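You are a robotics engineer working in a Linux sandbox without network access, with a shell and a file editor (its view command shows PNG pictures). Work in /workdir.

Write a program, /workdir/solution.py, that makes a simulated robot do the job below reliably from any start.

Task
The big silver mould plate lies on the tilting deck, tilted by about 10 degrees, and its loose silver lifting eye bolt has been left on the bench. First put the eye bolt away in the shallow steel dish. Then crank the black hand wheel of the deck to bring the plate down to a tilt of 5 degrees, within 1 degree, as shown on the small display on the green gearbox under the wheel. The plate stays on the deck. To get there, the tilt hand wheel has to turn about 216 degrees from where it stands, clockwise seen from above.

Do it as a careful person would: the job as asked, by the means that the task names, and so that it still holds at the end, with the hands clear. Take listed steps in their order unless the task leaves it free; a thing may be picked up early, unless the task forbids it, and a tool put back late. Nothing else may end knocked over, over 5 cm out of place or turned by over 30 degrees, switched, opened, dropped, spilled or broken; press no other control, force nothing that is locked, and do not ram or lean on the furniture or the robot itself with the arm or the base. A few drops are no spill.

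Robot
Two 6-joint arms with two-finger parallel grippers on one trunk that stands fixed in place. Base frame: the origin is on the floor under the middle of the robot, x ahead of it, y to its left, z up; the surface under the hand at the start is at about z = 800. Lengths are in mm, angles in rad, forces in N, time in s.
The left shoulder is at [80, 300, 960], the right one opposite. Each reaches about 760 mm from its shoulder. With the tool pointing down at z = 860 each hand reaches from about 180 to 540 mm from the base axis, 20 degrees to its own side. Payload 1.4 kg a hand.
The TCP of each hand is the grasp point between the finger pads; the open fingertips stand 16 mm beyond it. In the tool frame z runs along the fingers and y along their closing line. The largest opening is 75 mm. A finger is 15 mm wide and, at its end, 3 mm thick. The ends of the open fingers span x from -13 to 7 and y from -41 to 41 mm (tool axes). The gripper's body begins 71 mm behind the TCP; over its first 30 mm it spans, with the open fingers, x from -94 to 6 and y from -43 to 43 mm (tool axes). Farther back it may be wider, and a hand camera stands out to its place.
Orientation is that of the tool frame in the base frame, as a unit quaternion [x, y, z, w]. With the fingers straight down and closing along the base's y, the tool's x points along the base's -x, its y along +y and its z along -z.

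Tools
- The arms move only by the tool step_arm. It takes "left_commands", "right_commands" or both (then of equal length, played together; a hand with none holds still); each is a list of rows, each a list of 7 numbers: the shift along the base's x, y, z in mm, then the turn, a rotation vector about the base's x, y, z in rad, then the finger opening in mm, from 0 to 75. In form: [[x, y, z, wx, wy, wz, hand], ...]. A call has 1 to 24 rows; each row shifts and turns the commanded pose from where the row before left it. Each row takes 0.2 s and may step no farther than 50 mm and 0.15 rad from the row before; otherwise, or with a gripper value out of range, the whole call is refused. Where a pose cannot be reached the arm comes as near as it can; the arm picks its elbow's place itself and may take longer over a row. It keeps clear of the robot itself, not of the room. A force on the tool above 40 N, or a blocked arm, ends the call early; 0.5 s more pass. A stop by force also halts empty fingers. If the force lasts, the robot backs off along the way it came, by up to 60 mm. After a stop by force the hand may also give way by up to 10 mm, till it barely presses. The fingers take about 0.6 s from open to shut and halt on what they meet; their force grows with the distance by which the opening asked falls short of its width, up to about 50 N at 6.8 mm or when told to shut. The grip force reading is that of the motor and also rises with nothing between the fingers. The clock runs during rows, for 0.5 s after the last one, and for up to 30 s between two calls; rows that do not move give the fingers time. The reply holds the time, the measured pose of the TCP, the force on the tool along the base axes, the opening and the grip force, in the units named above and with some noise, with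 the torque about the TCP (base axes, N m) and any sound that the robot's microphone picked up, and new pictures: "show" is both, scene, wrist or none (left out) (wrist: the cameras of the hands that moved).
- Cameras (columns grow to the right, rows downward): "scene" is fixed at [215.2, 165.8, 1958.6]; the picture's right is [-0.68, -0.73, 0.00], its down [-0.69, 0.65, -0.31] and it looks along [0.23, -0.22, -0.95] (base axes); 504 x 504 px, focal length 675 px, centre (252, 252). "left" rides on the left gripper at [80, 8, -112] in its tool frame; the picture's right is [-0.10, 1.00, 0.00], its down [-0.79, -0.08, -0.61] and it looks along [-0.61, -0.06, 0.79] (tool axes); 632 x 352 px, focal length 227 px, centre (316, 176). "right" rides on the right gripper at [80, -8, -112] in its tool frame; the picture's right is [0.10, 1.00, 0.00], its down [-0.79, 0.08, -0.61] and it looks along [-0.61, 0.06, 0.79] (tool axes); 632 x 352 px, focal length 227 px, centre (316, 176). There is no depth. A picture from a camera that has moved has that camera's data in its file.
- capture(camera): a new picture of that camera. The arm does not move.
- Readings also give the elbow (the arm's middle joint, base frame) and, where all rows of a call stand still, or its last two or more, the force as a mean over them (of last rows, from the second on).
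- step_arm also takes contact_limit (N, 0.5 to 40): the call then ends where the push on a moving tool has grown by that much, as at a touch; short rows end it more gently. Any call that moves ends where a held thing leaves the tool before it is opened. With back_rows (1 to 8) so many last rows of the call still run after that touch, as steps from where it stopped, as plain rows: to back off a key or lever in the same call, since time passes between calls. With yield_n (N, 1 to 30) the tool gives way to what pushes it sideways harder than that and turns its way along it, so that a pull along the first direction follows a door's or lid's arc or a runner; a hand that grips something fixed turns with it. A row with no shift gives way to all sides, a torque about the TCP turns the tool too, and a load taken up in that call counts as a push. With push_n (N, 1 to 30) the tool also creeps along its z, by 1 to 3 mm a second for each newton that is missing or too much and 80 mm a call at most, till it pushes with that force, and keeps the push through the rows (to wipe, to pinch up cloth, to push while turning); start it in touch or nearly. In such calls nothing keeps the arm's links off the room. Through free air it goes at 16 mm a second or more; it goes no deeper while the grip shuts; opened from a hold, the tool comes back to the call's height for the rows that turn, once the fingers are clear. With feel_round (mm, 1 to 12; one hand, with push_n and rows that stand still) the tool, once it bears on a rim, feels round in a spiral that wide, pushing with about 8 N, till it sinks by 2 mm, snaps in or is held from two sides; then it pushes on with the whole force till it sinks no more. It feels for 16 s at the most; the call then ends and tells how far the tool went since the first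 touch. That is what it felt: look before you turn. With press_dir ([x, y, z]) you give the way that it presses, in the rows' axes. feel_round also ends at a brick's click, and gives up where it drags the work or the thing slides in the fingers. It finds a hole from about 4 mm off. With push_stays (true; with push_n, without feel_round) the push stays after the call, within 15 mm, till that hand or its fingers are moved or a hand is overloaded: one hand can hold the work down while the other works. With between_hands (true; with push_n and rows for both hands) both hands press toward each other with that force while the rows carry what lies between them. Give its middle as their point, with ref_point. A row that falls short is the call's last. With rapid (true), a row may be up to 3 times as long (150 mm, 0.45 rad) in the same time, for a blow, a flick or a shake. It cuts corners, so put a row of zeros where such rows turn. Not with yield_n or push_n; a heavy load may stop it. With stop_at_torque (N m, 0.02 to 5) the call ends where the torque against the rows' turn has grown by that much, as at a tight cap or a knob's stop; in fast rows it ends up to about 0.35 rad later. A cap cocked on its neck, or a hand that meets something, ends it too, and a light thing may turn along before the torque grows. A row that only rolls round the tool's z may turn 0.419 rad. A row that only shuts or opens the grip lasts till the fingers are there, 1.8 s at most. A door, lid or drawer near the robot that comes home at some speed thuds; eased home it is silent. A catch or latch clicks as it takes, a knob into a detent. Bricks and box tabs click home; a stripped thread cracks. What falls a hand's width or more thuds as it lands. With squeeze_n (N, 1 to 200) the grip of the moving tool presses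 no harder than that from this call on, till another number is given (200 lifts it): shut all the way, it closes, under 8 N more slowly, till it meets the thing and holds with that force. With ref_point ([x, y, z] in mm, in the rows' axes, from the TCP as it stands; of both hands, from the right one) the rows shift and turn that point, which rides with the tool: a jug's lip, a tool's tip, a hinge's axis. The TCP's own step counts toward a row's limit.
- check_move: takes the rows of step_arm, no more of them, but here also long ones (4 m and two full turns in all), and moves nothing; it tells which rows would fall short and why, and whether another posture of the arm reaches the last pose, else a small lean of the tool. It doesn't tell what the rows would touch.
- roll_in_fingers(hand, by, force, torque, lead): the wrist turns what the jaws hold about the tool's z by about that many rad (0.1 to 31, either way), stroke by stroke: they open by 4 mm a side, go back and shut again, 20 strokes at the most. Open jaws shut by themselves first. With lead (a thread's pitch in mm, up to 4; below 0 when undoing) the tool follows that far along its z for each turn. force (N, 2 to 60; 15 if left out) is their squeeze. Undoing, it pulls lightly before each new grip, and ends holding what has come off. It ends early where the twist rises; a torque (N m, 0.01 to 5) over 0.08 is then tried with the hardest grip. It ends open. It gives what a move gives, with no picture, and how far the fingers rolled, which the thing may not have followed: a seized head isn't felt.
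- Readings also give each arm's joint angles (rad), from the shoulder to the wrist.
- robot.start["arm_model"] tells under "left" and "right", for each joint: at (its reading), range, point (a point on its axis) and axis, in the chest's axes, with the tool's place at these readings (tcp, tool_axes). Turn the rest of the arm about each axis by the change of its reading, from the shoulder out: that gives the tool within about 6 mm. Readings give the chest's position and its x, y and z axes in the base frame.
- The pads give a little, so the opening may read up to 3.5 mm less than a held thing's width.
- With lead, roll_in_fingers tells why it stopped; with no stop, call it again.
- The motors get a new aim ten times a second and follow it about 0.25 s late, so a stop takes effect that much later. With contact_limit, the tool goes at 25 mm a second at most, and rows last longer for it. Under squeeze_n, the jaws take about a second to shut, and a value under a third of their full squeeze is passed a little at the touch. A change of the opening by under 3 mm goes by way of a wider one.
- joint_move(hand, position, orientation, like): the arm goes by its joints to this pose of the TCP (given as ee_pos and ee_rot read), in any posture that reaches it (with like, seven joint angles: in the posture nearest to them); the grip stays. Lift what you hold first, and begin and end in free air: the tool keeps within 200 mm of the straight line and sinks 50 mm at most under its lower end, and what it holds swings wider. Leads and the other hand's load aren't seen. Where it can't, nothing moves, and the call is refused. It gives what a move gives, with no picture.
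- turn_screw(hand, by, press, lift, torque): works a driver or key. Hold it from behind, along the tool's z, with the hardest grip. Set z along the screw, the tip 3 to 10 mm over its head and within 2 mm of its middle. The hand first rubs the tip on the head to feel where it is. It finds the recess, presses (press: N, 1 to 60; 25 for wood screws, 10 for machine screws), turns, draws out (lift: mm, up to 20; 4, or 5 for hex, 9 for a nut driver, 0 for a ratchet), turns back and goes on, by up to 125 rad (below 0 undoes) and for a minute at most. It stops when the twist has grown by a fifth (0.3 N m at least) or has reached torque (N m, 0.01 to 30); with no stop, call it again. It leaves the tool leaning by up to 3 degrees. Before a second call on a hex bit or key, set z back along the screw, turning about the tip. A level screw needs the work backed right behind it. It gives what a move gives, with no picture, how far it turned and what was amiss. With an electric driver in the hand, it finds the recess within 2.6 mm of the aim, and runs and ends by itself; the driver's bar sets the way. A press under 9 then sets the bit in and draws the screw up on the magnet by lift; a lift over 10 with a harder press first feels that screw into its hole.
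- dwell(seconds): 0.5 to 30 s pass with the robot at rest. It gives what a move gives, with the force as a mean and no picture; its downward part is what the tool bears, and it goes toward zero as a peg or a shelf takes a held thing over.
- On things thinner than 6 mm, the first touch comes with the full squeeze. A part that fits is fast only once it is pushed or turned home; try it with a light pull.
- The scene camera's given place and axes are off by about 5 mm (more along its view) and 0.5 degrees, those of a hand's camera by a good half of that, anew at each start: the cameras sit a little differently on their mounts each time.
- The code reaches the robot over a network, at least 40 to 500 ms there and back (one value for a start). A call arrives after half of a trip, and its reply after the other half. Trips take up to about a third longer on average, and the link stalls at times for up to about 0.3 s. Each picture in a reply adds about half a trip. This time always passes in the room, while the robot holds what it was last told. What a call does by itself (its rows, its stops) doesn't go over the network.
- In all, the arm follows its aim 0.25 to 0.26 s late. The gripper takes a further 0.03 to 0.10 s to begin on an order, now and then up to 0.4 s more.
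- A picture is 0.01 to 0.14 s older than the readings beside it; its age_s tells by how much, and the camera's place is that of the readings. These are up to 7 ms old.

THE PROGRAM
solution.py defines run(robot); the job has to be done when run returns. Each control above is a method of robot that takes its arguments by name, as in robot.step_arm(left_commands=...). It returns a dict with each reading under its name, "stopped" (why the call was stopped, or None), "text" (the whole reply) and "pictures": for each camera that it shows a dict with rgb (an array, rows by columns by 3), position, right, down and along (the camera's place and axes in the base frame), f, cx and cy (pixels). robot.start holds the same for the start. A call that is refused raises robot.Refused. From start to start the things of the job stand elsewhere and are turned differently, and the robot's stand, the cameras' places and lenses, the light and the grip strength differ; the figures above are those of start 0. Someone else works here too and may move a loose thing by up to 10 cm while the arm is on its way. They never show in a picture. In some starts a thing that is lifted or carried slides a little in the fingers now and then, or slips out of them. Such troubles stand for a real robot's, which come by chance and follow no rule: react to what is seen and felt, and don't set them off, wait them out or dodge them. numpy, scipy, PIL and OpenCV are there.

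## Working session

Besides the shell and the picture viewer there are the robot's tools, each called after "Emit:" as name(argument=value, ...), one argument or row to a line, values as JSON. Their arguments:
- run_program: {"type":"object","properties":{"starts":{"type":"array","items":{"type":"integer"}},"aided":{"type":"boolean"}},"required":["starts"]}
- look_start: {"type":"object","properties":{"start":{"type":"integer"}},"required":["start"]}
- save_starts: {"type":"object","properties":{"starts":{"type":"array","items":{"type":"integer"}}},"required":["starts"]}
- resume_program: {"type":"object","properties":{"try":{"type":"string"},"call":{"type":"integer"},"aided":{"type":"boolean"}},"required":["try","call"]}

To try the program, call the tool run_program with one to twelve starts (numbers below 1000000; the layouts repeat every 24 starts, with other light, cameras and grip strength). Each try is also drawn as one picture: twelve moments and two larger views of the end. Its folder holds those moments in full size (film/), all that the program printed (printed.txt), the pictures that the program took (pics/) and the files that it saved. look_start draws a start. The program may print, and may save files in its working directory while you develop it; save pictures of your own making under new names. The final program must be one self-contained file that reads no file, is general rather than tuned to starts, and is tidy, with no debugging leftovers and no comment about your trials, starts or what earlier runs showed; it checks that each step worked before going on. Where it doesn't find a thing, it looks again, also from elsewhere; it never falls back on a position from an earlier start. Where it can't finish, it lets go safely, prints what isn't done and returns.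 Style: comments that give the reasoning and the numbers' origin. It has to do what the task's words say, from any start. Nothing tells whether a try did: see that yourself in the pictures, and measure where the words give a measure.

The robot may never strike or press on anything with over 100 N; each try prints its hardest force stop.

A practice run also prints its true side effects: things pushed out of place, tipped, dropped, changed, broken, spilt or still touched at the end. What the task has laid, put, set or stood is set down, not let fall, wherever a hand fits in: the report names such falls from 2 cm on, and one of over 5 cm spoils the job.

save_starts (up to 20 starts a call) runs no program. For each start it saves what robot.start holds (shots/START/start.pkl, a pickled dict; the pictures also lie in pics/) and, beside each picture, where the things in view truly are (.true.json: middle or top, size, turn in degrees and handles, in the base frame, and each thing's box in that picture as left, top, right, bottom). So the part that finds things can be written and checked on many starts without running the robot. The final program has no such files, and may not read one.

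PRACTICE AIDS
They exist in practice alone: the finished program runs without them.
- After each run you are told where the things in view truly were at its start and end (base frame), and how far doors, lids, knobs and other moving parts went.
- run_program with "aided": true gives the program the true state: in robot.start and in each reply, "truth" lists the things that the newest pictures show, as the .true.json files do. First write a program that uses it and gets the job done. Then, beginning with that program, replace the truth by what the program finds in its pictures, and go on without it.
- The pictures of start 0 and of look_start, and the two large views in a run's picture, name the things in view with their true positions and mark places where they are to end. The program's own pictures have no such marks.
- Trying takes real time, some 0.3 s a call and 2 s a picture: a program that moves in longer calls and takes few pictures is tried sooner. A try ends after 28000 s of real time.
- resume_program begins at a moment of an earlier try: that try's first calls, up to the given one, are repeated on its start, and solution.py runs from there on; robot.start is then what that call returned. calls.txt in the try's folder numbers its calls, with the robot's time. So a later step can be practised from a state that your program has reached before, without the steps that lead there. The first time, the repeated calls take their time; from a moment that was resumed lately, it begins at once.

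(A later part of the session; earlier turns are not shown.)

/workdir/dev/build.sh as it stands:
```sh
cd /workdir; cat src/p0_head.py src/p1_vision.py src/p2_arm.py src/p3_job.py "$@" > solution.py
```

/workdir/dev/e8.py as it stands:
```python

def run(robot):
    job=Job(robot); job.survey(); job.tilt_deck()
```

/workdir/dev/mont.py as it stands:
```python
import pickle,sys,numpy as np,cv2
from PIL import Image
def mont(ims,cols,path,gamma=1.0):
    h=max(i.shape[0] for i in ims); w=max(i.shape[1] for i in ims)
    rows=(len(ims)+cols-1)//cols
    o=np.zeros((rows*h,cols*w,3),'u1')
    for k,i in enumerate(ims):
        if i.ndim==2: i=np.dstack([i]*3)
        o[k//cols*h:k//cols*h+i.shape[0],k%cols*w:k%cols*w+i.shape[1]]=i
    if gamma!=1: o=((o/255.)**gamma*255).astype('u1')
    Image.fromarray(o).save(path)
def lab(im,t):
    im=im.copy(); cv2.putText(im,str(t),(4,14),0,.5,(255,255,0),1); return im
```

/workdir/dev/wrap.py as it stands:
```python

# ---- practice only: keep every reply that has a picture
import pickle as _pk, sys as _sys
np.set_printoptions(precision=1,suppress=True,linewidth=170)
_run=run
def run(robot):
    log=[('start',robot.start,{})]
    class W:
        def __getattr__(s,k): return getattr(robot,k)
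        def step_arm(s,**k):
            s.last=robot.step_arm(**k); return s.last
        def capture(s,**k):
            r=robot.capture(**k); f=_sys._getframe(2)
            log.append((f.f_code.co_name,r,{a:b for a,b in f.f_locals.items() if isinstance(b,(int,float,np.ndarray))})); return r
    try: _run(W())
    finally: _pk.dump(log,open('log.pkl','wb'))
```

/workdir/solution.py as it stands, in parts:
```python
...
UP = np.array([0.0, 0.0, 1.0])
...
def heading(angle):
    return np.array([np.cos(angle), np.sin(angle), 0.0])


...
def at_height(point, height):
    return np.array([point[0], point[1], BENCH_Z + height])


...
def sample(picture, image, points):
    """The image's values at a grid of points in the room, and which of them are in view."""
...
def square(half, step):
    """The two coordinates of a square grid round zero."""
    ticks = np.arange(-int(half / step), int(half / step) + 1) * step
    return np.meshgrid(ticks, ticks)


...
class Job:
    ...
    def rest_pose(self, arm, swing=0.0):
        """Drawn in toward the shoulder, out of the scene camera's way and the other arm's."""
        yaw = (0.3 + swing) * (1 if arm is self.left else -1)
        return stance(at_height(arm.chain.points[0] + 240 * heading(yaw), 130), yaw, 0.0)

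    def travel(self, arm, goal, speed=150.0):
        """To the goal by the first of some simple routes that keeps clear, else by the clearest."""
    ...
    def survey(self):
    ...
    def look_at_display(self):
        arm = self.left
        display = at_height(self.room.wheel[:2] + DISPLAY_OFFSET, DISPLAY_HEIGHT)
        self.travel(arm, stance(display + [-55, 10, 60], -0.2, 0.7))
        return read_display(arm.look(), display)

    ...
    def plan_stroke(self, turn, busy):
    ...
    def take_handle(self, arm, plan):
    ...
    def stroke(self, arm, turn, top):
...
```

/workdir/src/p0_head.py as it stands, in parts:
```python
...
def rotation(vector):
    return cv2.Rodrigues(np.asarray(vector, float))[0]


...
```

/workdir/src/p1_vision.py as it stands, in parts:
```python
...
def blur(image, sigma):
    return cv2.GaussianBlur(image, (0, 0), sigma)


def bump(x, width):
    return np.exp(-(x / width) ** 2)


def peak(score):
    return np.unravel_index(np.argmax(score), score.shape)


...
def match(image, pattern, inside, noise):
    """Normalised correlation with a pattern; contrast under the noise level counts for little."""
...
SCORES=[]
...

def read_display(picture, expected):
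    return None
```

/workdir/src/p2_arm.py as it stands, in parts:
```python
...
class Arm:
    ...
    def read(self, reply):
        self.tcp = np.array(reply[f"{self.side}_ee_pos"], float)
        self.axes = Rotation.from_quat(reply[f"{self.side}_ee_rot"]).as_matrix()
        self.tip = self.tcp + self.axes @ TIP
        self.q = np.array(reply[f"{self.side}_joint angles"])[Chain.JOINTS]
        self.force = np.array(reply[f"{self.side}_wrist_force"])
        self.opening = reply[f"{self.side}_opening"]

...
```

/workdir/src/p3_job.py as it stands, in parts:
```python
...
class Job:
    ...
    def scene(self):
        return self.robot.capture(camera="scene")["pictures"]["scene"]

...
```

```bash
cd /workdir && cat dev/e8.py dev/wrap.py > dev/e8w.py && sh dev/build.sh dev/e8w.py && python3 - <<'EOF'
import json,glob
for s in range(24):
    t=json.load(open(glob.glob(f'shots/{s}/pics/*scene.true.json')[0]))
    t=t if isinstance(t,list) else t.get('things',t)
    print(s,[(x['name'][:5],[round(v) for v in (x.get('middle') or x.get('middle_mm') or x.get('center') or [0,0])[:2]]) for x in t]) if s else print(t)
EOF
```

```text
[{'name': 'eye bolt', 'centre': [334.0, -109.0, 804.0], 'size': [85.0, 32.0, 8.0], 'yaw': -83.0, 'tilt': 0, 'foot_top_z': [800.0, 808.0], 'box': [298, 294, 333, 333]}, {'name': 'steel parts dish', 'centre': [587.0, -233.0, 821.0], 'size': [150.0, 146.0, 42.0], 'yaw': -14.0, 'tilt': 0, 'foot_top_z': [800.0, 842.0], 'box': [230, 127, 312, 203]}, {'name': 'tilt hand wheel', 'centre': [546.0, 55.0, 1021.0], 'handles': [[551.0, 5.0, 1057.0]], 'moves': 'turns', 'axis': [0.0, 0.0, 1.0], 'pivot': [545.0, 65.0, 1002.0], 'now': 455.7, 'shut_open': [0.0, 2160.0], 'box': [93, 203, 199, 306]}, {'name': 'tilting deck', 'centre': [769.0, 530.0, 889.0], 'moves':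 'turns', 'axis': [0.0, -1.0, 0.0], 'pivot': [500.0, 530.0, 837.0], 'now': 9.5, 'shut_open': [0.0, 45.0], 'box': [0, 178, 148, 478]}]
1 [('eye b', [0, 0]), ('steel', [0, 0]), ('tilt ', [0, 0])]
2 [('eye b', [0, 0]), ('steel', [0, 0]), ('tilt ', [0, 0])]
3 [('eye b', [0, 0]), ('steel', [0, 0]), ('tilt ', [0, 0])]
4 [('eye b', [0, 0]), ('steel', [0, 0]), ('tilt ', [0, 0]), ('tilti', [0, 0])]
5 [('eye b', [0, 0]), ('steel', [0, 0]), ('tilt ', [0, 0])]
6 [('eye b', [0, 0]), ('steel', [0, 0]), ('tilt ', [0, 0])]
7 [('eye b', [0, 0]), ('steel', [0, 0]), ('tilt ', [0, 0])]
8 [('eye b', [0, 0]), ('steel', [0, 0]), ('tilt ', [0, 0])]
9 [('eye b', [0, 0]), ('steel', [0, 0]), ('tilt ', [0, 0])]
10 [('eye b', [0, 0]), ('steel', [0, 0]), ('tilt ', [0, 0]), ('tilti', [0, 0]), ('mould', [0, 0])]
11 [('eye b', [0, 0]), ('steel', [0, 0]), ('tilt ', [0, 0])]
12 [('eye b', [0, 0]), ('steel', [0, 0]), ('tilt ', [0, 0])]
13 [('eye b', [0, 0]), ('steel', [0, 0]), ('tilt ', [0, 0])]
14 [('eye b', [0, 0]), ('steel', [0, 0]), ('tilt ', [0, 0])]
15 [('eye b', [0, 0]), ('steel', [0, 0]), ('tilt ', [0, 0]), ('tilti', [0, 0]), ('mould', [0, 0])]
16 [('eye b', [0, 0]), ('steel', [0, 0]), ('tilt ', [0, 0])]
17 [('eye b', [0, 0]), ('steel', [0, 0]), ('tilt ', [0, 0])]
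18 [('eye b', [0, 0]), ('steel', [0, 0]), ('tilt ', [0, 0]), ('tilti', [0, 0]), ('mould', [0, 0])]
19 [('eye b', [0, 0]), ('steel', [0, 0]), ('tilt ', [0, 0])]
20 [('eye b', [0, 0]), ('steel', [0, 0]), ('tilt ', [0, 0])]
21 [('eye b', [0, 0]), ('steel', [0, 0]), ('tilt ', [0, 0])]
22 [('eye b', [0, 0]), ('steel', [0, 0]), ('tilt ', [0, 0])]
23 [('eye b', [0, 0]), ('steel', [0, 0]), ('tilt ', [0, 0])]
```

Emit:
run_program(
  starts=[22,6,3],
  aided=true,
)

```text
start 22: the program ran to its end; ended at 114 s after 66 calls; force stops 0; side effects: none; picture: runs/015_start22/film.png
truly, at the start (base frame, mm): eye bolt middle [340.0, -45.0, 804.0], turned -140.0 degrees; steel parts dish middle [548.0, -304.0, 821.0], turned 81.0 degrees; tilt hand wheel middle [646.0, 5.0, 1021.0], turned to 455.7 degrees (shut 0.0, open 2160.0)
truly, at the end (base frame, mm): eye bolt middle [340.0, -45.0, 804.0], turned -140.0 degrees; steel parts dish middle [548.0, -304.0, 821.0], turned 81.0 degrees; tilt hand wheel middle [651.0, 23.0, 1021.0], turned to 233.1 degrees (shut 0.0, open 2160.0)
truly, parts that move: tilt hand wheel turns from 0 (shut) to 2160 (open) degrees: 455.7 at the start, 233.1 to 455.7 on the way, 233.1 at the end
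travel left via 0 gap 46 enough 25
stroke right [ 677.8  -26.6 1058.8] [49.  72.8] -66.0 risk 0
travel left via 0 gap 60 enough 25
travel right via 0 gap 71 enough 25
handle [ 664.5  -40.5 1087. ] [ 662.2  -30.9 1087.4] 0.95282847
handle [ 662.2  -30.9 1087.4] [ 658.8  -28.3 1088.8] 0.9459534
grip 19.1
turned -58 of -66 yaw [ -0.    0.4 -69.2] r 70.2 z 3.8 [4.8 6.2 6.9] 19.1 lead [ 3.  13.9 -3.9]
scene -154.06919353734813 reckoned -142.72142962226675 true -152.7
stroke right [ 618.6    0.5 1058.8] [70.  72.8] -67.0 risk 0
travel right via 0 gap 44 enough 25
handle [ 611.8  -18.3 1087. ] [ 599.     5.1 1084.1] 0.9717971
handle [ 599.     5.1 1084.1] [ 595.     1.7 1085.7] 0.95431197
grip 19.9
turned -62 of -67 yaw [  1.   -0.3 -67. ] r 46.7 z 4.6 [-4.8 -8.9 -3.8] 19.9 lead [-9.9  9.8 -4.7]
scene 141.70983680775691 reckoned 155.08081224135972 true 141.10000000000002
stroke right [ 615.7   60.3 1058.8] [58.  72.8] -32.0 risk 0
travel right via 0 gap 43 enough 25
handle [ 605.1   43.3 1087. ] [ 608.8   69.5 1089.6] 0.9616238
handle [ 608.8   69.5 1089.6] [ 603.1   67.7 1089.8] 0.95771956
grip 19.8
turned -32 of -32 yaw [  0.4   0.2 -33. ] r 47.5 z 2.3 [ 1.2 -2.8  0.6] 19.8 lead [-6.8 10.6 -2.3]
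scene 109.33480853782642 reckoned 123.2362301021183 true 108.29999999999998
stroke left [ 645.4   75.3 1058.8] [20.7 72.8] -56.0 risk 6.166570888960543
travel right via 0 gap 37 enough 25
travel left via 0 gap 52 enough 25
handle [ 626.6   68.2 1087. ] [ 626.6   68.2 1099.6] 0.9461245
handle [ 626.6   68.2 1099.6] [ 626.2   69.5 1098.9] 0.93469125
grip 20.9
turned -60 of -56 yaw [  1.9  -1.5 -56.9] r 47.6 z 5.6 [ 6.3 -5.7  4.4] 20.5 lead [ 1.5 12.8 -5.7]
scene 55.12467165539782 reckoned 62.78506289449612 true 53.1
travel left via 1 gap 33 enough 25
travel left via 0 gap 60 enough 25
(array([ 660.,   17., 1028.]), array([ 694.5,   66. , 1087. ])) [ 686.9   71.4 1087. ]

start 6: the program ran to its end; ended at 80 s after 49 calls; force stops 0; side effects: none; picture: runs/015_start6/film.png
truly, at the start (base frame, mm): eye bolt middle [282.0, -63.0, 804.0], turned -4.0 degrees; steel parts dish middle [425.0, -65.0, 821.0], turned 95.0 degrees; tilt hand wheel middle [596.0, 55.0, 1021.0], turned to 455.7 degrees (shut 0.0, open 2160.0)
truly, at the end (base frame, mm): eye bolt middle [282.0, -63.0, 804.0], turned -4.0 degrees; steel parts dish middle [425.0, -65.0, 821.0], turned 95.0 degrees; tilt hand wheel middle [599.0, 74.0, 1021.0], turned to 244.2 degrees (shut 0.0, open 2160.0)
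truly, parts that move: tilt hand wheel turns from 0 (shut) to 2160 (open) degrees: 455.7 at the start, 244.2 to 455.7 on the way, 244.2 at the end
travel left via 0 gap 46 enough 25
stroke left [ 625.3   11.9 1058.8] [14.7 72.8] -83.0 risk 0
travel left via 0 gap 29 enough 25
handle [ 606.    6. 1087.] [ 584.4    0.8 1102.6] 0.9398522
handle [ 584.4    0.8 1102.6] [ 588.4    3.8 1103.1] 0.93896455
grip 22.1
turned -88 of -83 yaw [  4.4  -1.5 -81.8] r 53.1 z -2.0 [-5.2  1.6 -0.3] 21.7 lead [-6.3 -6.2  2. ]
scene -166.54131539138498 reckoned -172.4065821217212 true -166.3
stroke left [ 557.    63.4 1053. ] [16.3 55. ] -60.0 risk 0
travel left via 0 gap 33 enough 25
handle [ 540.5   58.6 1087. ] [ 526.1   43.7 1103. ] 0.96417445
handle [ 526.1   43.7 1103. ] [ 535.2   46.8 1101.8] 0.9089519
grip 21.4
turned -59 of -60 yaw [  2.5   0.6 -59.6] r 65.4 z 0.6 [-4.8  0.3  0.6] 21.2 lead [ 3.5 -4.3 -0.5]
scene 133.98302196928083 reckoned 128.16464281255344 true 133.7
stroke left [ 580.4  120.9 1055.9] [22.6 64.2] -69.0 risk 6.2065117032686885
travel left via 0 gap 39 enough 25
handle [ 562.9  113.7 1087. ] [ 537.6  100.9 1100.1] 0.95630133
handle [ 537.6  100.9 1100.1] [ 541.8  103.2 1100. ] 0.95598245
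grip 22.0
turned -65 of -69 yaw [  4.2   0.4 -67. ] r 73.1 z 2.5 [-1.1  1.2  3.9] 21.3 lead [ -3.2 -13.6  -2.5]
scene 64.92558065818433 reckoned 62.87596631861287 true 64.19999999999997
travel left via 1 gap 34 enough 25
travel left via 0 gap 59 enough 25
(array([ 600. ,   65.5, 1028. ]), array([ 625.,  120., 1087.])) [ 627.4  119.9 1087. ]

start 3: the program ran to its end; ended at 89 s after 48 calls; force stops 0; side effects: none; picture: runs/015_start3/film.png
truly, at the start (base frame, mm): eye bolt middle [273.0, 19.0, 804.0], turned 146.0 degrees; steel parts dish middle [573.0, -127.0, 821.0], turned 78.0 degrees; tilt hand wheel middle [546.0, 105.0, 1021.0], turned to 455.7 degrees (shut 0.0, open 2160.0)
truly, at the end (base frame, mm): eye bolt middle [273.0, 19.0, 804.0], turned 146.0 degrees; steel parts dish middle [573.0, -127.0, 821.0], turned 78.0 degrees; tilt hand wheel middle [549.0, 124.0, 1021.0], turned to 244.7 degrees (shut 0.0, open 2160.0)
truly, parts that move: tilt hand wheel turns from 0 (shut) to 2160 (open) degrees: 455.7 at the start, 244.7 to 455.7 on the way, 244.7 at the end
travel left via 0 gap 46 enough 25
stroke left [ 560.2   57.9 1055.9] [15.9 64.2] -83.0 risk 0
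travel left via 0 gap 30 enough 25
handle [ 542.    53.5 1087. ] [ 547.9   54.9 1099.8] 0.97260976
handle [ 547.9   54.9 1099.8] [ 547.9   54.9 1098.4] 0.9744
grip 21.5
turned -83 of -83 yaw [  2.   -0.1 -83.1] r 58.5 z -4.6 [-7.5  0.2 -0.4] 21.3 lead [-1.6 -0.   4.6]
scene -167.0053832080835 reckoned -167.89043633258902 true -167.2
stroke left [ 497.5  105.9 1058.8] [17.4 72.8] -67.0 risk 0
travel left via 0 gap 34 enough 25
handle [ 478.3   99.9 1087. ] [ 484.   101.4 1098.9] 0.9603591
handle [ 484.   101.4 1098.9] [ 479.4  101.6 1096.4] 0.95638174
grip 21.2
turned -70 of -67 yaw [  2.3   0.2 -65.3] r 61.6 z -2.0 [ 0.4 -1.3  0.2] 21.1 lead [-2.3 -3.6  2.1]
scene 127.2499635770807 reckoned 122.00563138490871 true 126.89999999999999
stroke left [ 523.2  169.  1055.9] [17.3 64.2] -63.0 risk 6.095526331903557
travel left via 0 gap 38 enough 25
handle [ 505.2  163.4 1087. ] [ 505.2  163.4 1098.2] 0.9703717
handle [ 505.2  163.4 1098.2] [ 505.2  163.4 1096.8] 0.96928775
grip 21.6
turned -61 of -63 yaw [  1.9   0.9 -61.9] r 64.7 z -1.6 [0.5 0.6 0.5] 21.4 lead [-0.2 -5.5  1.7]
scene 66.67464911902414 reckoned 61.265666360462525 true 64.7
travel left via 1 gap 28 enough 25
travel left via 0 gap 57 enough 25
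(array([ 537. ,  112.5, 1028. ]), array([ 560.5,  167. , 1087. ])) [ 565.8  165.1 1087. ]
```

```bash
cd /workdir && cat > dev/e9.py <<'EOF'

def run(robot):
    job=Job(robot); job.survey(); job.look_at_display(); busy=job.left
    for goal in (10.2,8.8,8.1,7.4,6.7,6.0,5.3,4.6,4.2):
        now=[t for t in robot.capture(camera='scene')['truth'] if t['name']=='tilt hand wheel'][0]['now']
        job.handle=at_height(job.room.wheel+60*heading(np.radians(now-540)),287)
        arm,plan,span=job.plan_stroke(np.radians(goal*48-now),job.left)
        if arm is not job.left: job.travel(job.left,job.rest_pose(job.left))
        top=job.take_handle(arm,plan); job.stroke(arm,span,top)
        if arm is not job.left: job.travel(arm,job.rest_pose(arm))
        job.look_at_display()
        print('==',goal,[t for t in robot.capture(camera='scene')['truth'] if t['name']=='tilt hand wheel'][0]['now']/48)
EOF
cat dev/e9.py dev/wrap.py > dev/e9w.py; sh dev/build.sh; sed -i 's/^        print("handle".*//; s/^        print(f"travel.*//; s/^        print("grip".*//; s/^        print("stroke".*//' solution.py; cat dev/e9w.py >> solution.py
```

```text
(no output)
```

Emit:
run_program(
  starts=[3,10],
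  aided=true,
)

```text
start 3: the program ran to its end; ended at 241 s after 147 calls; force stops 0; side effects: none; picture: runs/016_start3/film.png
truly, at the start (base frame, mm): eye bolt middle [273.0, 19.0, 804.0], turned 146.0 degrees; steel parts dish middle [573.0, -127.0, 821.0], turned 78.0 degrees; tilt hand wheel middle [546.0, 105.0, 1021.0], turned to 455.7 degrees (shut 0.0, open 2160.0)
truly, at the end (base frame, mm): eye bolt middle [273.0, 19.0, 804.0], turned 146.0 degrees; steel parts dish middle [573.0, -127.0, 821.0], turned 78.0 degrees; tilt hand wheel middle [554.0, 119.0, 1021.0], turned to 203.7 degrees (shut 0.0, open 2160.0)
truly, parts that move: tilt hand wheel turns from 0 (shut) to 2160 (open) degrees: 455.7 at the start, 203.7 to 455.7 on the way, 203.7 at the end
handle [ 543.    52.8 1087. ] [ 556.7   54.8 1102.2] 0.97392386
handle [ 556.7   54.8 1102.2] [ 552.1   55.7 1098.8] 0.96787554
turned 6 of 34 yaw [ 0.7  5.7 29.2] r 59.1 z -1.6 [-14.6   7.   -0.7] 20.4 lead [26.3 12.   2. ]
== 10.2 9.487499999999999
handle [ 542.6   52.8 1087. ] [ 555.8   55.3 1100.2] 0.9761144
handle [ 555.8   55.3 1100.2] [ 551.1   55.6 1098. ] 0.9671865
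turned -31 of -33 yaw [  0.2  -0.3 -31.8] r 59.8 z -0.9 [ 5.6 -4.7  5. ] 21.4 lead [-2.3  0.9  0.9]
== 8.8 8.831249999999999
handle [ 510.6   58.6 1087. ] [ 523.9   61.6 1102.5] 0.96926033
handle [ 523.9   61.6 1102.5] [ 519.3   61.9 1099.2] 0.971569
turned -33 of -35 yaw [  0.6  -0.5 -34.9] r 60.0 z -1.9 [-4.3 -0.2 -0.6] 21.2 lead [-1.   1.4  1.9]
== 8.1 8.114583333333334
handle [ 484.8   83.  1087. ] [ 498.1   86.2 1100.6] 0.9755719
handle [ 498.1   86.2 1100.6] [ 497.8   84.8 1098.5] 0.9468822
turned -33 of -34 yaw [  1.1  -0.4 -34.7] r 60.8 z -1.7 [ 3.2 -2.8  1.2] 21.3 lead [0.9 1.7 1.7]
== 7.4 7.391666666666667
handle [ 477.2  117.9 1087. ] [ 490.5  121.9 1099.9] 0.9730269
handle [ 490.5  121.9 1099.9] [ 490.3  120.5 1097.1] 0.93632203
turned -32 of -33 yaw [  0.7  -0.1 -33.5] r 59.3 z -1.8 [ 3.1 -1.3  2. ] 20.6 lead [0.5 1.8 1.8]
== 6.7 6.702083333333333
handle [ 489.9  149.7 1087. ] [ 496.2  155.  1099.6] 0.9740153
handle [ 496.2  155.  1099.6] [ 496.2  154.3 1098.9] 0.9616135
turned -33 of -34 yaw [  1.   -0.3 -32.9] r 59.3 z -1.6 [-2.9 -2.6  0.6] 20.9 lead [0.  0.7 1.6]
== 6.0 6.016666666666667
handle [ 517.7  169.3 1087. ] [ 523.5  174.3 1100.4] 0.971041
handle [ 523.5  174.3 1100.4] [ 523.5  174.3 1099. ] 0.95894706
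turned -35 of -34 yaw [  0.8  -0.  -33.9] r 59.9 z -1.3 [-4.6 -1.6  0.3] 20.5 lead [-0.4  0.2  1.3]
== 5.3 5.3125
handle [ 552.5  170.5 1087. ] [ 564.7  178.  1100.8] 0.9730941
handle [ 564.7  178.  1100.8] [ 560.1  174.6 1097.5] 0.96620274
turned -34 of -34 yaw [  1.    0.2 -33.6] r 59.9 z -0.5 [ 0.  -2.2  0.2] 21.0 lead [ 0.2 -0.3  0.5]
== 4.6 4.622916666666667
handle [ 581.7  152.6 1087. ] [ 594.2  159.7 1099.5] 0.9722864
handle [ 594.2  159.7 1099.5] [ 589.5  156.4 1097.3] 0.9653909
turned -19 of -20 yaw [  0.4   0.3 -19. ] r 59.8 z 0.3 [ 0.5 -2.6  1.2] 21.0 lead [ 0.7 -1.6 -0.2]
== 4.2 4.2437499999999995

start 10: the program ran to its end; ended at 211 s after 155 calls; force stops 0; side effects: none; picture: runs/016_start10/film.png
truly, at the start (base frame, mm): eye bolt middle [282.0, -114.0, 804.0], turned -162.0 degrees; steel parts dish middle [458.0, -195.0, 821.0], turned -76.0 degrees; tilt hand wheel middle [546.0, 5.0, 1021.0], turned to 455.7 degrees (shut 0.0, open 2160.0); tilting deck middle [769.0, 480.0, 889.0], turned to 9.5 degrees (shut 0.0, open 45.0); mould plate middle [775.0, 484.0, 993.0], turned -90.0 degrees
truly, at the end (base frame, mm): eye bolt middle [282.0, -114.0, 804.0], turned -162.0 degrees; steel parts dish middle [458.0, -195.0, 821.0], turned -76.0 degrees; tilt hand wheel middle [554.0, 19.0, 1021.0], turned to 203.1 degrees (shut 0.0, open 2160.0)
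truly, parts that move: tilt hand wheel turns from 0 (shut) to 2160 (open) degrees: 455.7 at the start, 203.1 to 455.7 on the way, 203.1 at the end; tilting deck turns from 0 (shut) to 45 (open) degrees: 9.5 at the start, 9.5 to 9.5 on the way, 9.5 at the end
handle [ 549.   -43.2 1087. ] [ 546.6  -32.3 1101. ] 0.97034806
handle [ 546.6  -32.3 1101. ] [ 547.6  -37.  1098.9] 0.9670521
turned 8 of 34 yaw [-2.9  4.9 33.7] r 58.4 z -1.8 [-17.3  -5.7   1.6] 20.8 lead [24.7 10.8  1.9]
== 10.2 9.489583333333334
handle [ 548.8  -43.2 1087. ] [ 566.9  -47.4 1096. ] 0.970724
handle [ 566.9  -47.4 1096. ] [ 558.4  -44.2 1093.3] 0.9651442
turned -35 of -33 yaw [ -0.3   0.7 -32. ] r 63.6 z 0.4 [-7.8  1.4 -5.3] 20.2 lead [ 2.9  2.4 -0.2]
== 8.8 8.822916666666666
handle [ 516.2  -37.2 1087. ] [ 534.4  -41.9 1097. ] 0.9657153
handle [ 534.4  -41.9 1097. ] [ 526.   -38.5 1092.9] 0.96514213
turned -35 of -35 yaw [ -0.4   0.8 -34.3] r 65.0 z 0.6 [-7.6  1.2 -2.4] 19.8 lead [ 4.4  2.3 -0.6]
== 8.1 8.112499999999999
handle [ 490.7  -13.  1087. ] [ 508.6  -18.  1096. ] 0.96833766
handle [ 508.6  -18.  1096. ] [ 500.2  -14.8 1093.3] 0.96330726
turned -33 of -34 yaw [ -0.4   1.  -35.6] r 64.3 z 0.3 [-8.5  1.9 -0.1] 20.0 lead [ 4.6  0.6 -0.3]
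== 7.4 7.370833333333334
handle [ 483.4   23.  1087. ] [ 502.1   20.3 1092.3] 0.9699404
handle [ 502.1   20.3 1092.3] [ 492.8   21.2 1090.8] 0.95188576
turned -29 of -32 yaw [ -0.6   1.4 -32.9] r 61.5 z 0.5 [-10.1   2.   -3.7] 20.5 lead [ 3.1  1.4 -0.5]
== 6.7 6.66875
handle [ 497.   55. 1087.] [ 508.8   54.  1093.7] 0.9694948
handle [ 508.8   54.  1093.7] [ 504.5   55.1 1091.9] 0.9586032
turned -30 of -32 yaw [ -0.2   0.3 -33.4] r 60.1 z 0.9 [-5.4  1.   0.6] 20.7 lead [ 2.1  0.7 -0.9]
== 6.0 5.960416666666667
handle [ 526.4   74.1 1087. ] [ 538.2   74.6 1093.8] 0.96458733
handle [ 538.2   74.6 1093.8] [ 533.8   74.8 1092. ] 0.95733523
turned -29 of -32 yaw [ -0.5   0.2 -33. ] r 57.9 z 1.5 [-1.9 -1.4  1. ] 19.8 lead [ 3.   1.5 -1.5]
== 5.3 5.277083333333334
handle [ 560.2   74.  1087. ] [ 578.9   77.9 1092. ] 0.9632661
handle [ 578.9   77.9 1092. ] [ 569.8   75.5 1092.2] 0.9603902
turned -32 of -33 yaw [ -0.4   0.4 -33.4] r 55.9 z 1.2 [-9.3  0.9 -2.2] 20.2 lead [ 3.5  2.4 -1.2]
== 4.6 4.59375
handle [ 588.6   55.5 1087. ] [ 607.6   59.9 1089.4] 0.9699584
handle [ 607.6   59.9 1089.4] [ 598.5   58.2 1091. ] 0.9652159
turned -19 of -19 yaw [ -1.2   0.6 -18.2] r 57.9 z 0.9 [-4.2 -0.7  0.3] 20.4 lead [ 1.9  0.7 -0.8]
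== 4.2 4.23125
```

```bash
cd /workdir && sh dev/build.sh && cat > dev/d1.py <<'EOF'
import pickle,sys,glob; sys.path.insert(0,'/workdir'); sys.path.insert(0,'dev')
from solution import *
from mont import *
def data():
    for f in sorted(glob.glob('runs/*/log.pkl')):
        for l in pickle.load(open(f,'rb')):
            if l[0] in('look_at_display','read_tilt') and len(l)==3 and 'truth' in l[1]:
                w=[t for t in l[1]['truth'] if t['name']=='tilt hand wheel']
                yield f[5:-8],list(l[1]['pictures'].values())[0],l[2]['display'],(w[0]['now']/48 if w else None)
if __name__=='__main__':
  ims=[]
  for n,p,d,t in data():
    a,u=square(70,.7)
    pts=d+a[...,None]*np.array([0,-1,0])-u[...,None]*UP
    v,_=sample(p,p['rgb'],pts[20:-20]); ims.append(lab(v,f'{n[-7:]} {t and round(t,2)}'))
  print(len(ims)); mont(ims,7,'view/a.png')
EOF
python3 dev/d1.py
```

```text
38
```

View /workdir/view/a.png

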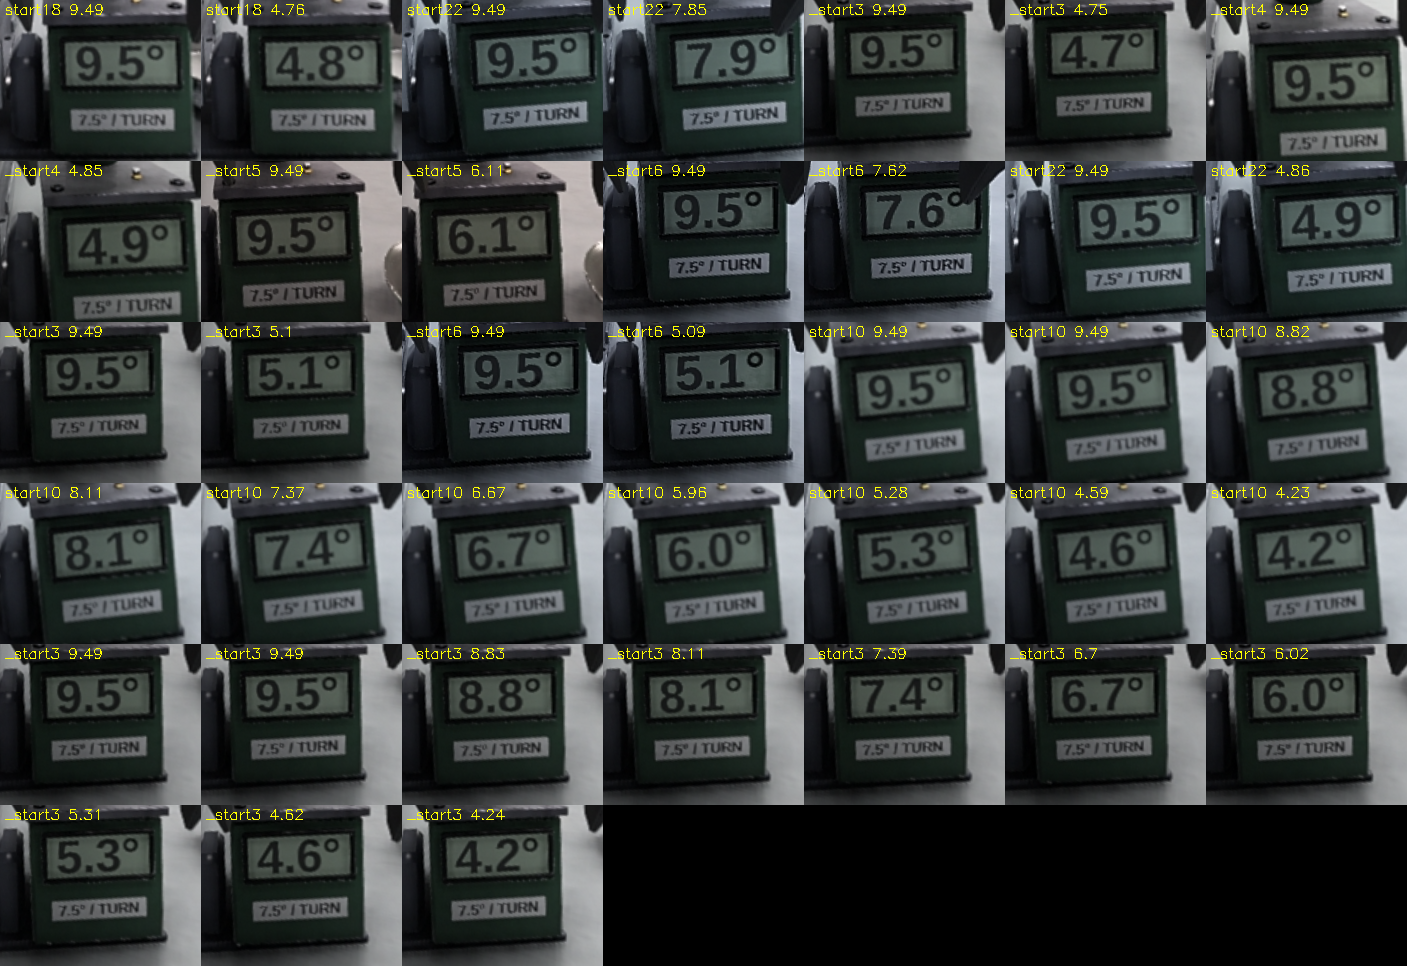

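```bash
cd /workdir && cat > dev/d2.py <<'EOF'
from d1 import *
pats=[]
for n,p,d,t in data():
    a,u=square(70,.35)
    v,_=sample(p,p['rgb'].astype('f4').mean(2),d+a[...,None]*np.array([0,-1,0])-u[...,None]*UP)
    g=blur(v,1.5); best=None
    core=g[110:190,130:270]; th=(np.percentile(core,75)+np.percentile(core,15))/2
    for c in cv2.findContours((g>th).astype('u1'),cv2.RETR_EXTERNAL,cv2.CHAIN_APPROX_NONE)[0]:
        (x,y),(w,h),an=cv2.minAreaRect(c)
        if w<h: w,h,an=h,w,an-90
        if 55<w*.35<90 and 24<h*.35<42: best=(x,y,w,h,an)
    if not best: print('none',n); continue
    x,y,w,h,an=best; an=np.radians((an+90)%180-90); print(n,round(w*.35,1),round(h*.35,1),round(np.degrees(an),1),round((x-200)*.35),round((200-y)*.35))
    X,Y=np.meshgrid(np.arange(-160,161)/4,np.arange(-88,89)/4)
    sx=w/70;sy=h/32
    pa=cv2.remap(v,(x+X*sx*np.cos(an)-Y*sy*np.sin(an)).astype('f4'),(y+X*sx*np.sin(an)+Y*sy*np.cos(an)).astype('f4'),cv2.INTER_CUBIC)
    lo,hi=np.percentile(pa[30:-30,30:-30],[8,80]); pats.append((n,t,((pa-lo)/(hi-lo)).astype('f4')))
ref=[p for n,t,p in pats if n.endswith('start3')][0]
al=[]
mask=np.ones(ref.shape,'u1'); mask[32:-32,38:240]=0; mask[100:150,110:150]=1
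for n,t,p in pats:
    try:
        _,M=cv2.findTransformECC(ref,p,np.eye(2,3,dtype='f4'),cv2.MOTION_AFFINE,(3,100,1e-5),mask,5)
        p=cv2.warpAffine(p,M,p.shape[::-1],flags=cv2.INTER_LINEAR|cv2.WARP_INVERSE_MAP)
    except Exception as e: print('ecc',n)
    al.append((n,t,p))
pickle.dump(al,open('dev/lcd.pkl','wb'))
m=np.mean([p for _,_,p in al],0)
mont([(np.clip(p,0,1.2)*200).astype('u1') for p in [m]+[p for _,_,p in al[::3]]],4,'view/a.png')
EOF
cd /workdir && PYTHONPATH=dev python3 dev/d2.py | column -c 200
```

```text
bash: column: command not found
Traceback (most recent call last):
  File "/workdir/dev/d2.py", line 1, in <module>
    from d1 import *
  File "/workdir/dev/d1.py", line 2, in <module>
    from solution import *
  File "/workdir/solution.py", line 10, in <module>
    import cv2
ModuleNotFoundError: No module named 'cv2'
```

View /workdir/view/a.png

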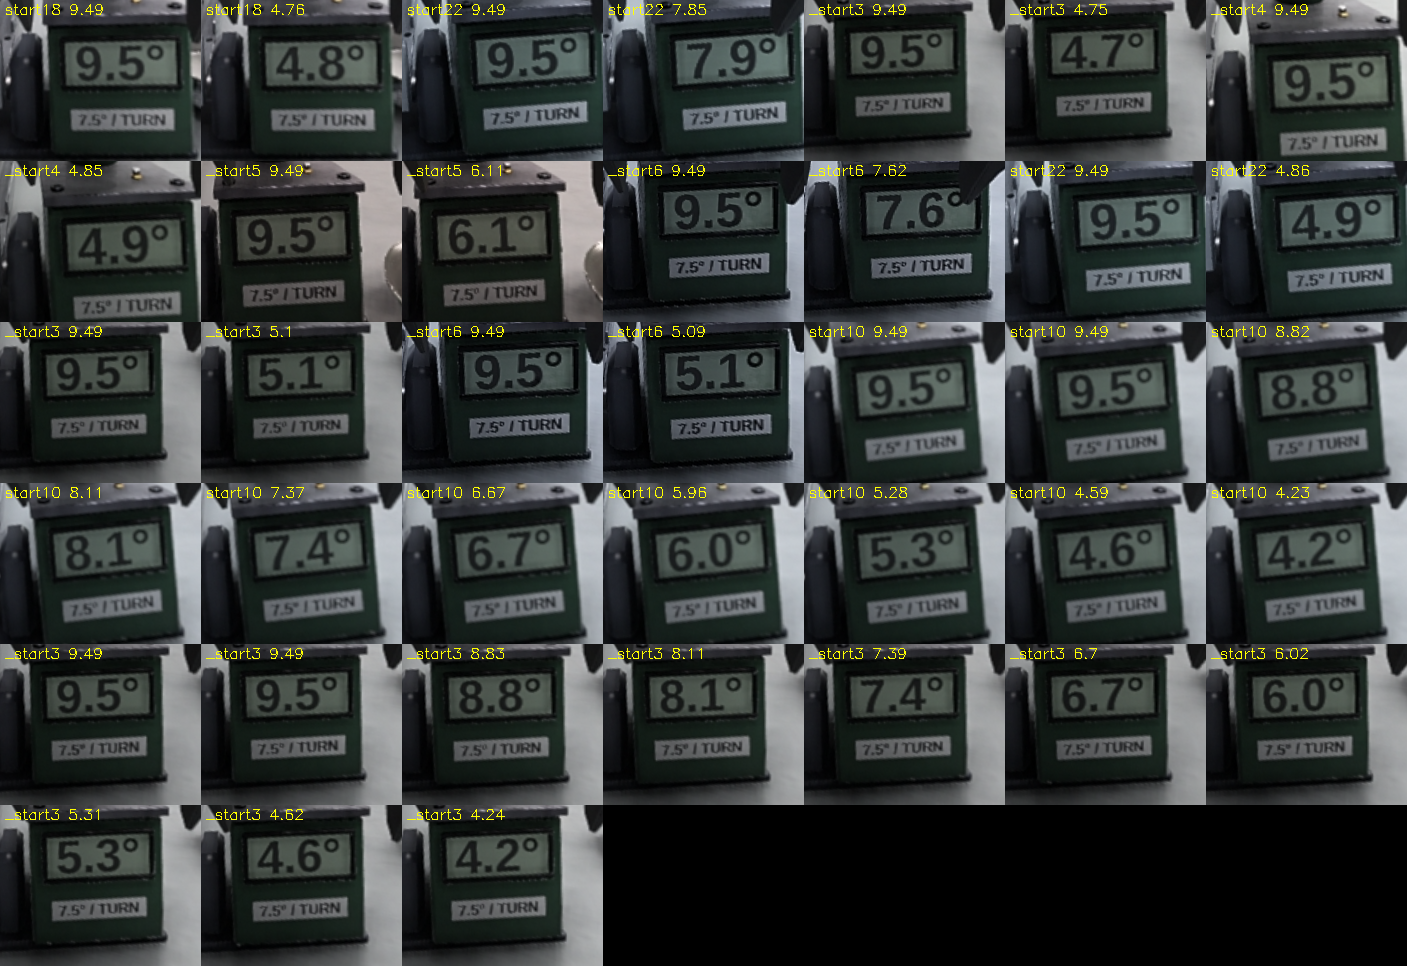

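```bash
cd /workdir && python3 dev/d2.py | paste - - - -
```

```text
006_start18 77.7 30.4 0.0 14 12	006_start18 77.3 30.9 -1.2 14 12	006_start22 78.8 31.4 -3.8 22 16	006_start22 78.4 31.2 -3.6 20 15
006_start3 71.4 28.1 -2.3 -2 21	006_start3 71.1 28.1 -2.7 -2 20	006_start4 80.1 33.7 -2.5 17 -1	006_start4 80.5 34.5 -2.9 17 -3
006_start5 76.0 31.0 -2.8 -7 4	006_start5 75.7 30.6 -2.9 -7 4	006_start6 76.1 29.5 -2.7 11 22	006_start6 76.1 29.7 -2.1 12 22
015_start22 78.6 31.2 -3.6 21 16	015_start22 79.1 31.4 -3.7 22 15	015_start3 70.9 28.0 -2.4 -2 20	015_start3 71.3 27.9 -2.7 -1 20
015_start6 75.8 30.2 -1.8 11 22	015_start6 76.4 29.5 -2.8 12 22	016_start10 74.3 30.2 -5.8 5 9	016_start10 74.2 30.5 -5.9 4 9
016_start10 74.1 30.5 -5.6 5 10	016_start10 74.2 30.4 -5.9 5 9	016_start10 74.1 30.4 -5.7 5 10	016_start10 74.4 30.5 -6.3 5 9
016_start10 74.3 30.7 -5.5 5 9	016_start10 74.8 30.5 -5.6 6 9	016_start10 74.4 30.4 -5.9 5 9	016_start10 73.7 30.1 -5.8 3 10
016_start3 71.0 28.1 -2.7 -2 20	016_start3 70.8 27.9 -2.6 -3 21	016_start3 71.3 28.3 -2.7 -1 20	016_start3 71.1 28.1 -2.7 -1 20
016_start3 71.2 28.1 -2.6 -2 21	016_start3 71.0 28.1 -2.2 -2 21	016_start3 71.0 28.2 -2.8 -2 20	016_start3 71.0 28.2 -2.3 -1 21
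016_start3 71.3 28.2 -2.7 -2 20	016_start3 70.9 27.9 -2.6 -3 21		
```

View /workdir/view/a.png

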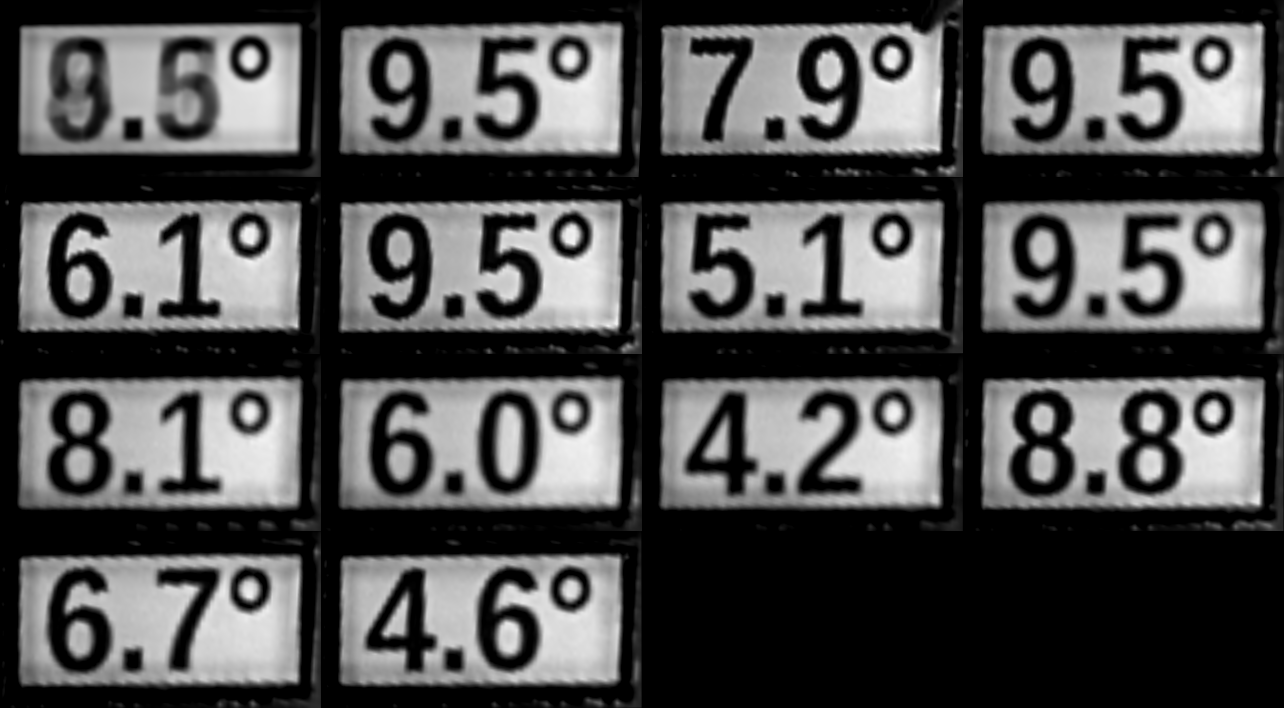

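```bash
cd /workdir && python3 - <<'EOF'
import pickle,numpy as np,cv2
al=pickle.load(open('dev/lcd.pkl','rb'))
G={d:[] for d in range(10)}
for n,t,p in al:
    if abs(t*10%1-.5)<.06: continue
    a,b=divmod(int(round(t*10)),10)
    for d,cx in((a,79.5),(b,188)):
        X,Y=np.meshgrid((np.arange(80)-39.5)/4*280/75+cx,(np.arange(96)-47.5)/4*128/30+89)
        g=cv2.remap(p,X.astype('f4'),Y.astype('f4'),cv2.INTER_LINEAR); g=g/np.percentile(g,85)
        G[d].append(cv2.resize(np.clip(1-g,0,1),(10,12),interpolation=cv2.INTER_AREA))
print({d:len(G[d]) for d in G})
for r in range(12):
    print('    "'+''.join(''.join('.' if v<.3 else '+' if v<.65 else '#' for v in np.mean(G[d],0)[r]) for d in range(10))+'",')
EOF
```

```text
{0: 2, 1: 5, 2: 2, 3: 2, 4: 8, 5: 17, 6: 8, 7: 5, 8: 7, 9: 14}
    "..+####+.....+##+.....+#####....######.......###...+#######...+#####..+########...+#####....+####+..",
    "..##++##+...####+....+##++##+..+##++##+.....+###...+##+++++...###+##+..########..+##++##+..+##+###+.",
    ".+#+..+#+..+#+##+....##+..+##..##+..+##.....####...##+.......+##..+++.......+#+..##+..+##..##+..+##.",
    ".##+..+##..+..##+.........+##.......+##....##+##...##+.......##+...........+##...##+..+##..##...+##.",
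    ".##+..+##.....##+.........##+......+##....+#+.##...######+...##.+#++.......##+...+##..##+..##...+##.",
    ".##...+##.....##+........###.....+###.....#+..##...#######+..#######+.....+##.....+####+...##+..###.",
    ".##...+##.....##+.......###.......####...##...##...+++..+##..###..###.....##+....+##++##+..+#######.",
    ".##...+##.....##+.....+##+..........+##.+#+..+##+.......+##..##+..+##....+##.....##...+##...+##++##.",
    ".##+..+#+.....##+....+##+......++...+##.#########+......+##..##+..+##....##+....+##...+##.......+##.",
    ".##+..##+.....##+....###......+##+..+##.+++++###+.+##+..###..##+..+##....##.....+##+..+##..+#+..##+.",
    ".+######...########.+########..#######+......+##...#######+..+######+...+##......###++##+..#######..",
    "..+###+....########.+########..+#####+.......+##...+#####+....+####+....+##......+#####+...+#####+..",
```

```bash
cd /workdir && python3 - <<'EOF'
s=open('src/p1_vision.py').read()
i=s.index('def read_display')
s=s[:i]+'''# The display's digits from 0 to 9, each 10 by 12 cells of 2 mm.
DIGITS = (
    "..+####+.....+##+.....+#####....######.......###...+#######...+#####..+########...+#####....+####+..",
    "..##++##+...####+....+##++##+..+##++##+.....+###...+##+++++...###+##+..########..+##++##+..+##+###+.",
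    ".+#+..+#+..+#+##+....##+..+##..##+..+##.....####...##+.......+##..+++.......+#+..##+..+##..##+..+##.",
    ".##+..+##..+..##+.........+##.......+##....##+##...##+.......##+...........+##...##+..+##..##...+##.",
    ".##+..+##.....##+.........##+......+##....+#+.##...######+...##.+#++.......##+...+##..##+..##...+##.",
    ".##...+##.....##+........###.....+###.....#+..##...#######+..#######+.....+##.....+####+...##+..###.",
    ".##...+##.....##+.......###.......####...##...##...+++..+##..###..###.....##+....+##++##+..+#######.",
    ".##...+##.....##+.....+##+..........+##.+#+..+##+.......+##..##+..+##....+##.....##...+##...+##++##.",
    ".##+..+#+.....##+....+##+......++...+##.#########+......+##..##+..+##....##+....+##...+##.......+##.",
    ".##+..##+.....##+....###......+##+..+##.+++++###+.+##+..###..##+..+##....##.....+##+..+##..+#+..##+.",
    ".+######...########.+########..#######+......+##...#######+..+######+...+##......###++##+..#######..",
    "..+###+....########.+########..+#####+.......+##...+#####+....+####+....+##......+#####+...+#####+..",
)


def read_display(picture, middle):
    """The tilt in degrees that the display near middle shows, or None if it can't be made out."""
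    image = picture["rgb"].mean(axis=2).astype(np.float32) / 255
    cells = np.array([["#+.".index(cell) / 2 for cell in row] for row in DIGITS], np.float32)
    glyphs = np.hsplit(blur(cv2.resize(cells, None, fx=2, fy=2), 0.5), 10)

    # A pale window, 75 by 30 in a black frame, that reads "d.d" and a degree sign.
    x, y = square(42, 1.0)
    window = ((abs(x) < 37.5) & (abs(y) < 15)) * (1 - bump(np.hypot(x + 7, y - 9.5), 3)
                                                  - bump(np.hypot(x - 24.5, y + 7) - 4, 1.3))
    columns = (10, 39)
    for column in columns:
        window[30:54, column:column + 20] *= np.mean(glyphs, axis=0)

    x, y = square(90, 1.0)
    best, face = 0.6, None
    for size, lean in itertools.product(1.04 ** np.arange(-5, 6), np.radians(np.arange(-12, 9, 3))):
        turned = size * rotation([lean, 0, 0])
        points = middle - x[..., None] * turned[:, 1] - y[..., None] * turned[:, 2]
        view = sample(picture, image, points)[0]
        score = match(view, window[23:62], np.ones((39, 85)), 0.01)[42:-42, 42:-42]
        if score.max() > best:
            row, column = peak(score)
            best, face = score.max(), view[row + 27:row + 57, column:column + 85]
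    if face is None:
        return None
    tenths = 0
    for column in columns:
        scores = [cv2.matchTemplate(face[:, column - 3:column + 23], glyph, cv2.TM_CCOEFF_NORMED).max()
                  for glyph in glyphs]
        second, first = np.sort(scores)[-2:]
        SCORES.append((best, first, first - second))
        if first < 0.75 or first - second < 0.03:
            return None
        tenths = 10 * tenths + int(np.argmax(scores))
    return tenths / 10
'''
open('src/p1_vision.py','w').write(s)
EOF
sh dev/build.sh; cat > dev/d3.py <<'EOF'
from d1 import *
import time
for n,p,d,t in data():
    SCORES.clear(); t0=time.time(); r=read_display(p,d+[0,0,10])
    print(n,round(t,2),r,np.round(SCORES,2).ravel(),'' if r and abs(r-t)<.06 else 'BAD')
print(time.time()-t0)
EOF
python3 dev/d3.py | paste - -
```

```text
006_start18 9.49 9.5 [0.85 0.89 0.17 0.85 0.88 0.07] 	006_start18 4.76 4.8 [0.83 0.89 0.4  0.83 0.88 0.13] 
006_start22 9.49 9.5 [0.84 0.89 0.16 0.84 0.92 0.14] 	006_start22 7.85 7.9 [0.84 0.93 0.38 0.84 0.91 0.18] 
006_start3 9.49 9.5 [0.86 0.93 0.19 0.86 0.93 0.14] 	006_start3 4.75 4.7 [0.82 0.94 0.47 0.82 0.95 0.35] 
006_start4 9.49 9.5 [0.83 0.91 0.19 0.83 0.95 0.19] 	006_start4 4.85 4.9 [0.8  0.93 0.44 0.8  0.92 0.21] 
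006_start5 9.49 9.5 [0.83 0.9  0.2  0.83 0.94 0.16] 	006_start5 6.11 6.1 [0.82 0.92 0.17 0.82 0.94 0.33] 
006_start6 9.49 9.5 [0.85 0.89 0.2  0.85 0.85 0.09] 	006_start6 7.62 7.6 [0.79 0.92 0.36 0.79 0.88 0.16] 
015_start22 9.49 9.5 [0.85 0.89 0.17 0.85 0.91 0.11] 	015_start22 4.86 4.9 [0.81 0.92 0.42 0.81 0.91 0.17] 
015_start3 9.49 9.5 [0.85 0.94 0.19 0.85 0.91 0.12] 	015_start3 5.1 5.1 [0.84 0.9  0.1  0.84 0.92 0.36] 
015_start6 9.49 9.5 [0.84 0.88 0.17 0.84 0.9  0.14] 	015_start6 5.09 5.1 [0.84 0.86 0.11 0.84 0.91 0.36] 
016_start10 9.49 9.5 [0.83 0.93 0.18 0.83 0.91 0.11] 	016_start10 9.49 9.5 [0.83 0.94 0.19 0.83 0.91 0.09] 
016_start10 8.82 8.8 [0.85 0.92 0.13 0.85 0.93 0.15] 	016_start10 8.11 8.1 [0.81 0.91 0.15 0.81 0.93 0.32] 
016_start10 7.37 7.4 [0.81 0.94 0.35 0.81 0.93 0.42] 	016_start10 6.67 6.7 [0.81 0.92 0.17 0.81 0.96 0.39] 
016_start10 5.96 6.0 [0.84 0.94 0.16 0.84 0.93 0.21] 	016_start10 5.28 5.3 [0.86 0.92 0.11 0.86 0.92 0.17] 
016_start10 4.59 4.6 [0.81 0.95 0.42 0.81 0.94 0.19] 	016_start10 4.23 4.2 [0.81 0.92 0.43 0.81 0.95 0.28] 
016_start3 9.49 9.5 [0.85 0.91 0.17 0.85 0.93 0.14] 	016_start3 9.49 9.5 [0.84 0.93 0.2  0.84 0.94 0.17] 
016_start3 8.83 8.8 [0.86 0.93 0.16 0.86 0.94 0.18] 	016_start3 8.11 8.1 [0.83 0.9  0.13 0.83 0.92 0.33] 
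016_start3 7.39 7.4 [0.83 0.95 0.34 0.83 0.93 0.46] 	016_start3 6.7 6.7 [0.83 0.93 0.19 0.83 0.94 0.35] 
016_start3 6.02 6.0 [0.85 0.91 0.17 0.85 0.93 0.22] 	016_start3 5.31 5.3 [0.86 0.89 0.09 0.86 0.91 0.16] 
016_start3 4.62 4.6 [0.84 0.9  0.43 0.84 0.92 0.17] 	016_start3 4.24 4.2 [0.82 0.91 0.45 0.82 0.94 0.29] 
0.618180513381958	
```

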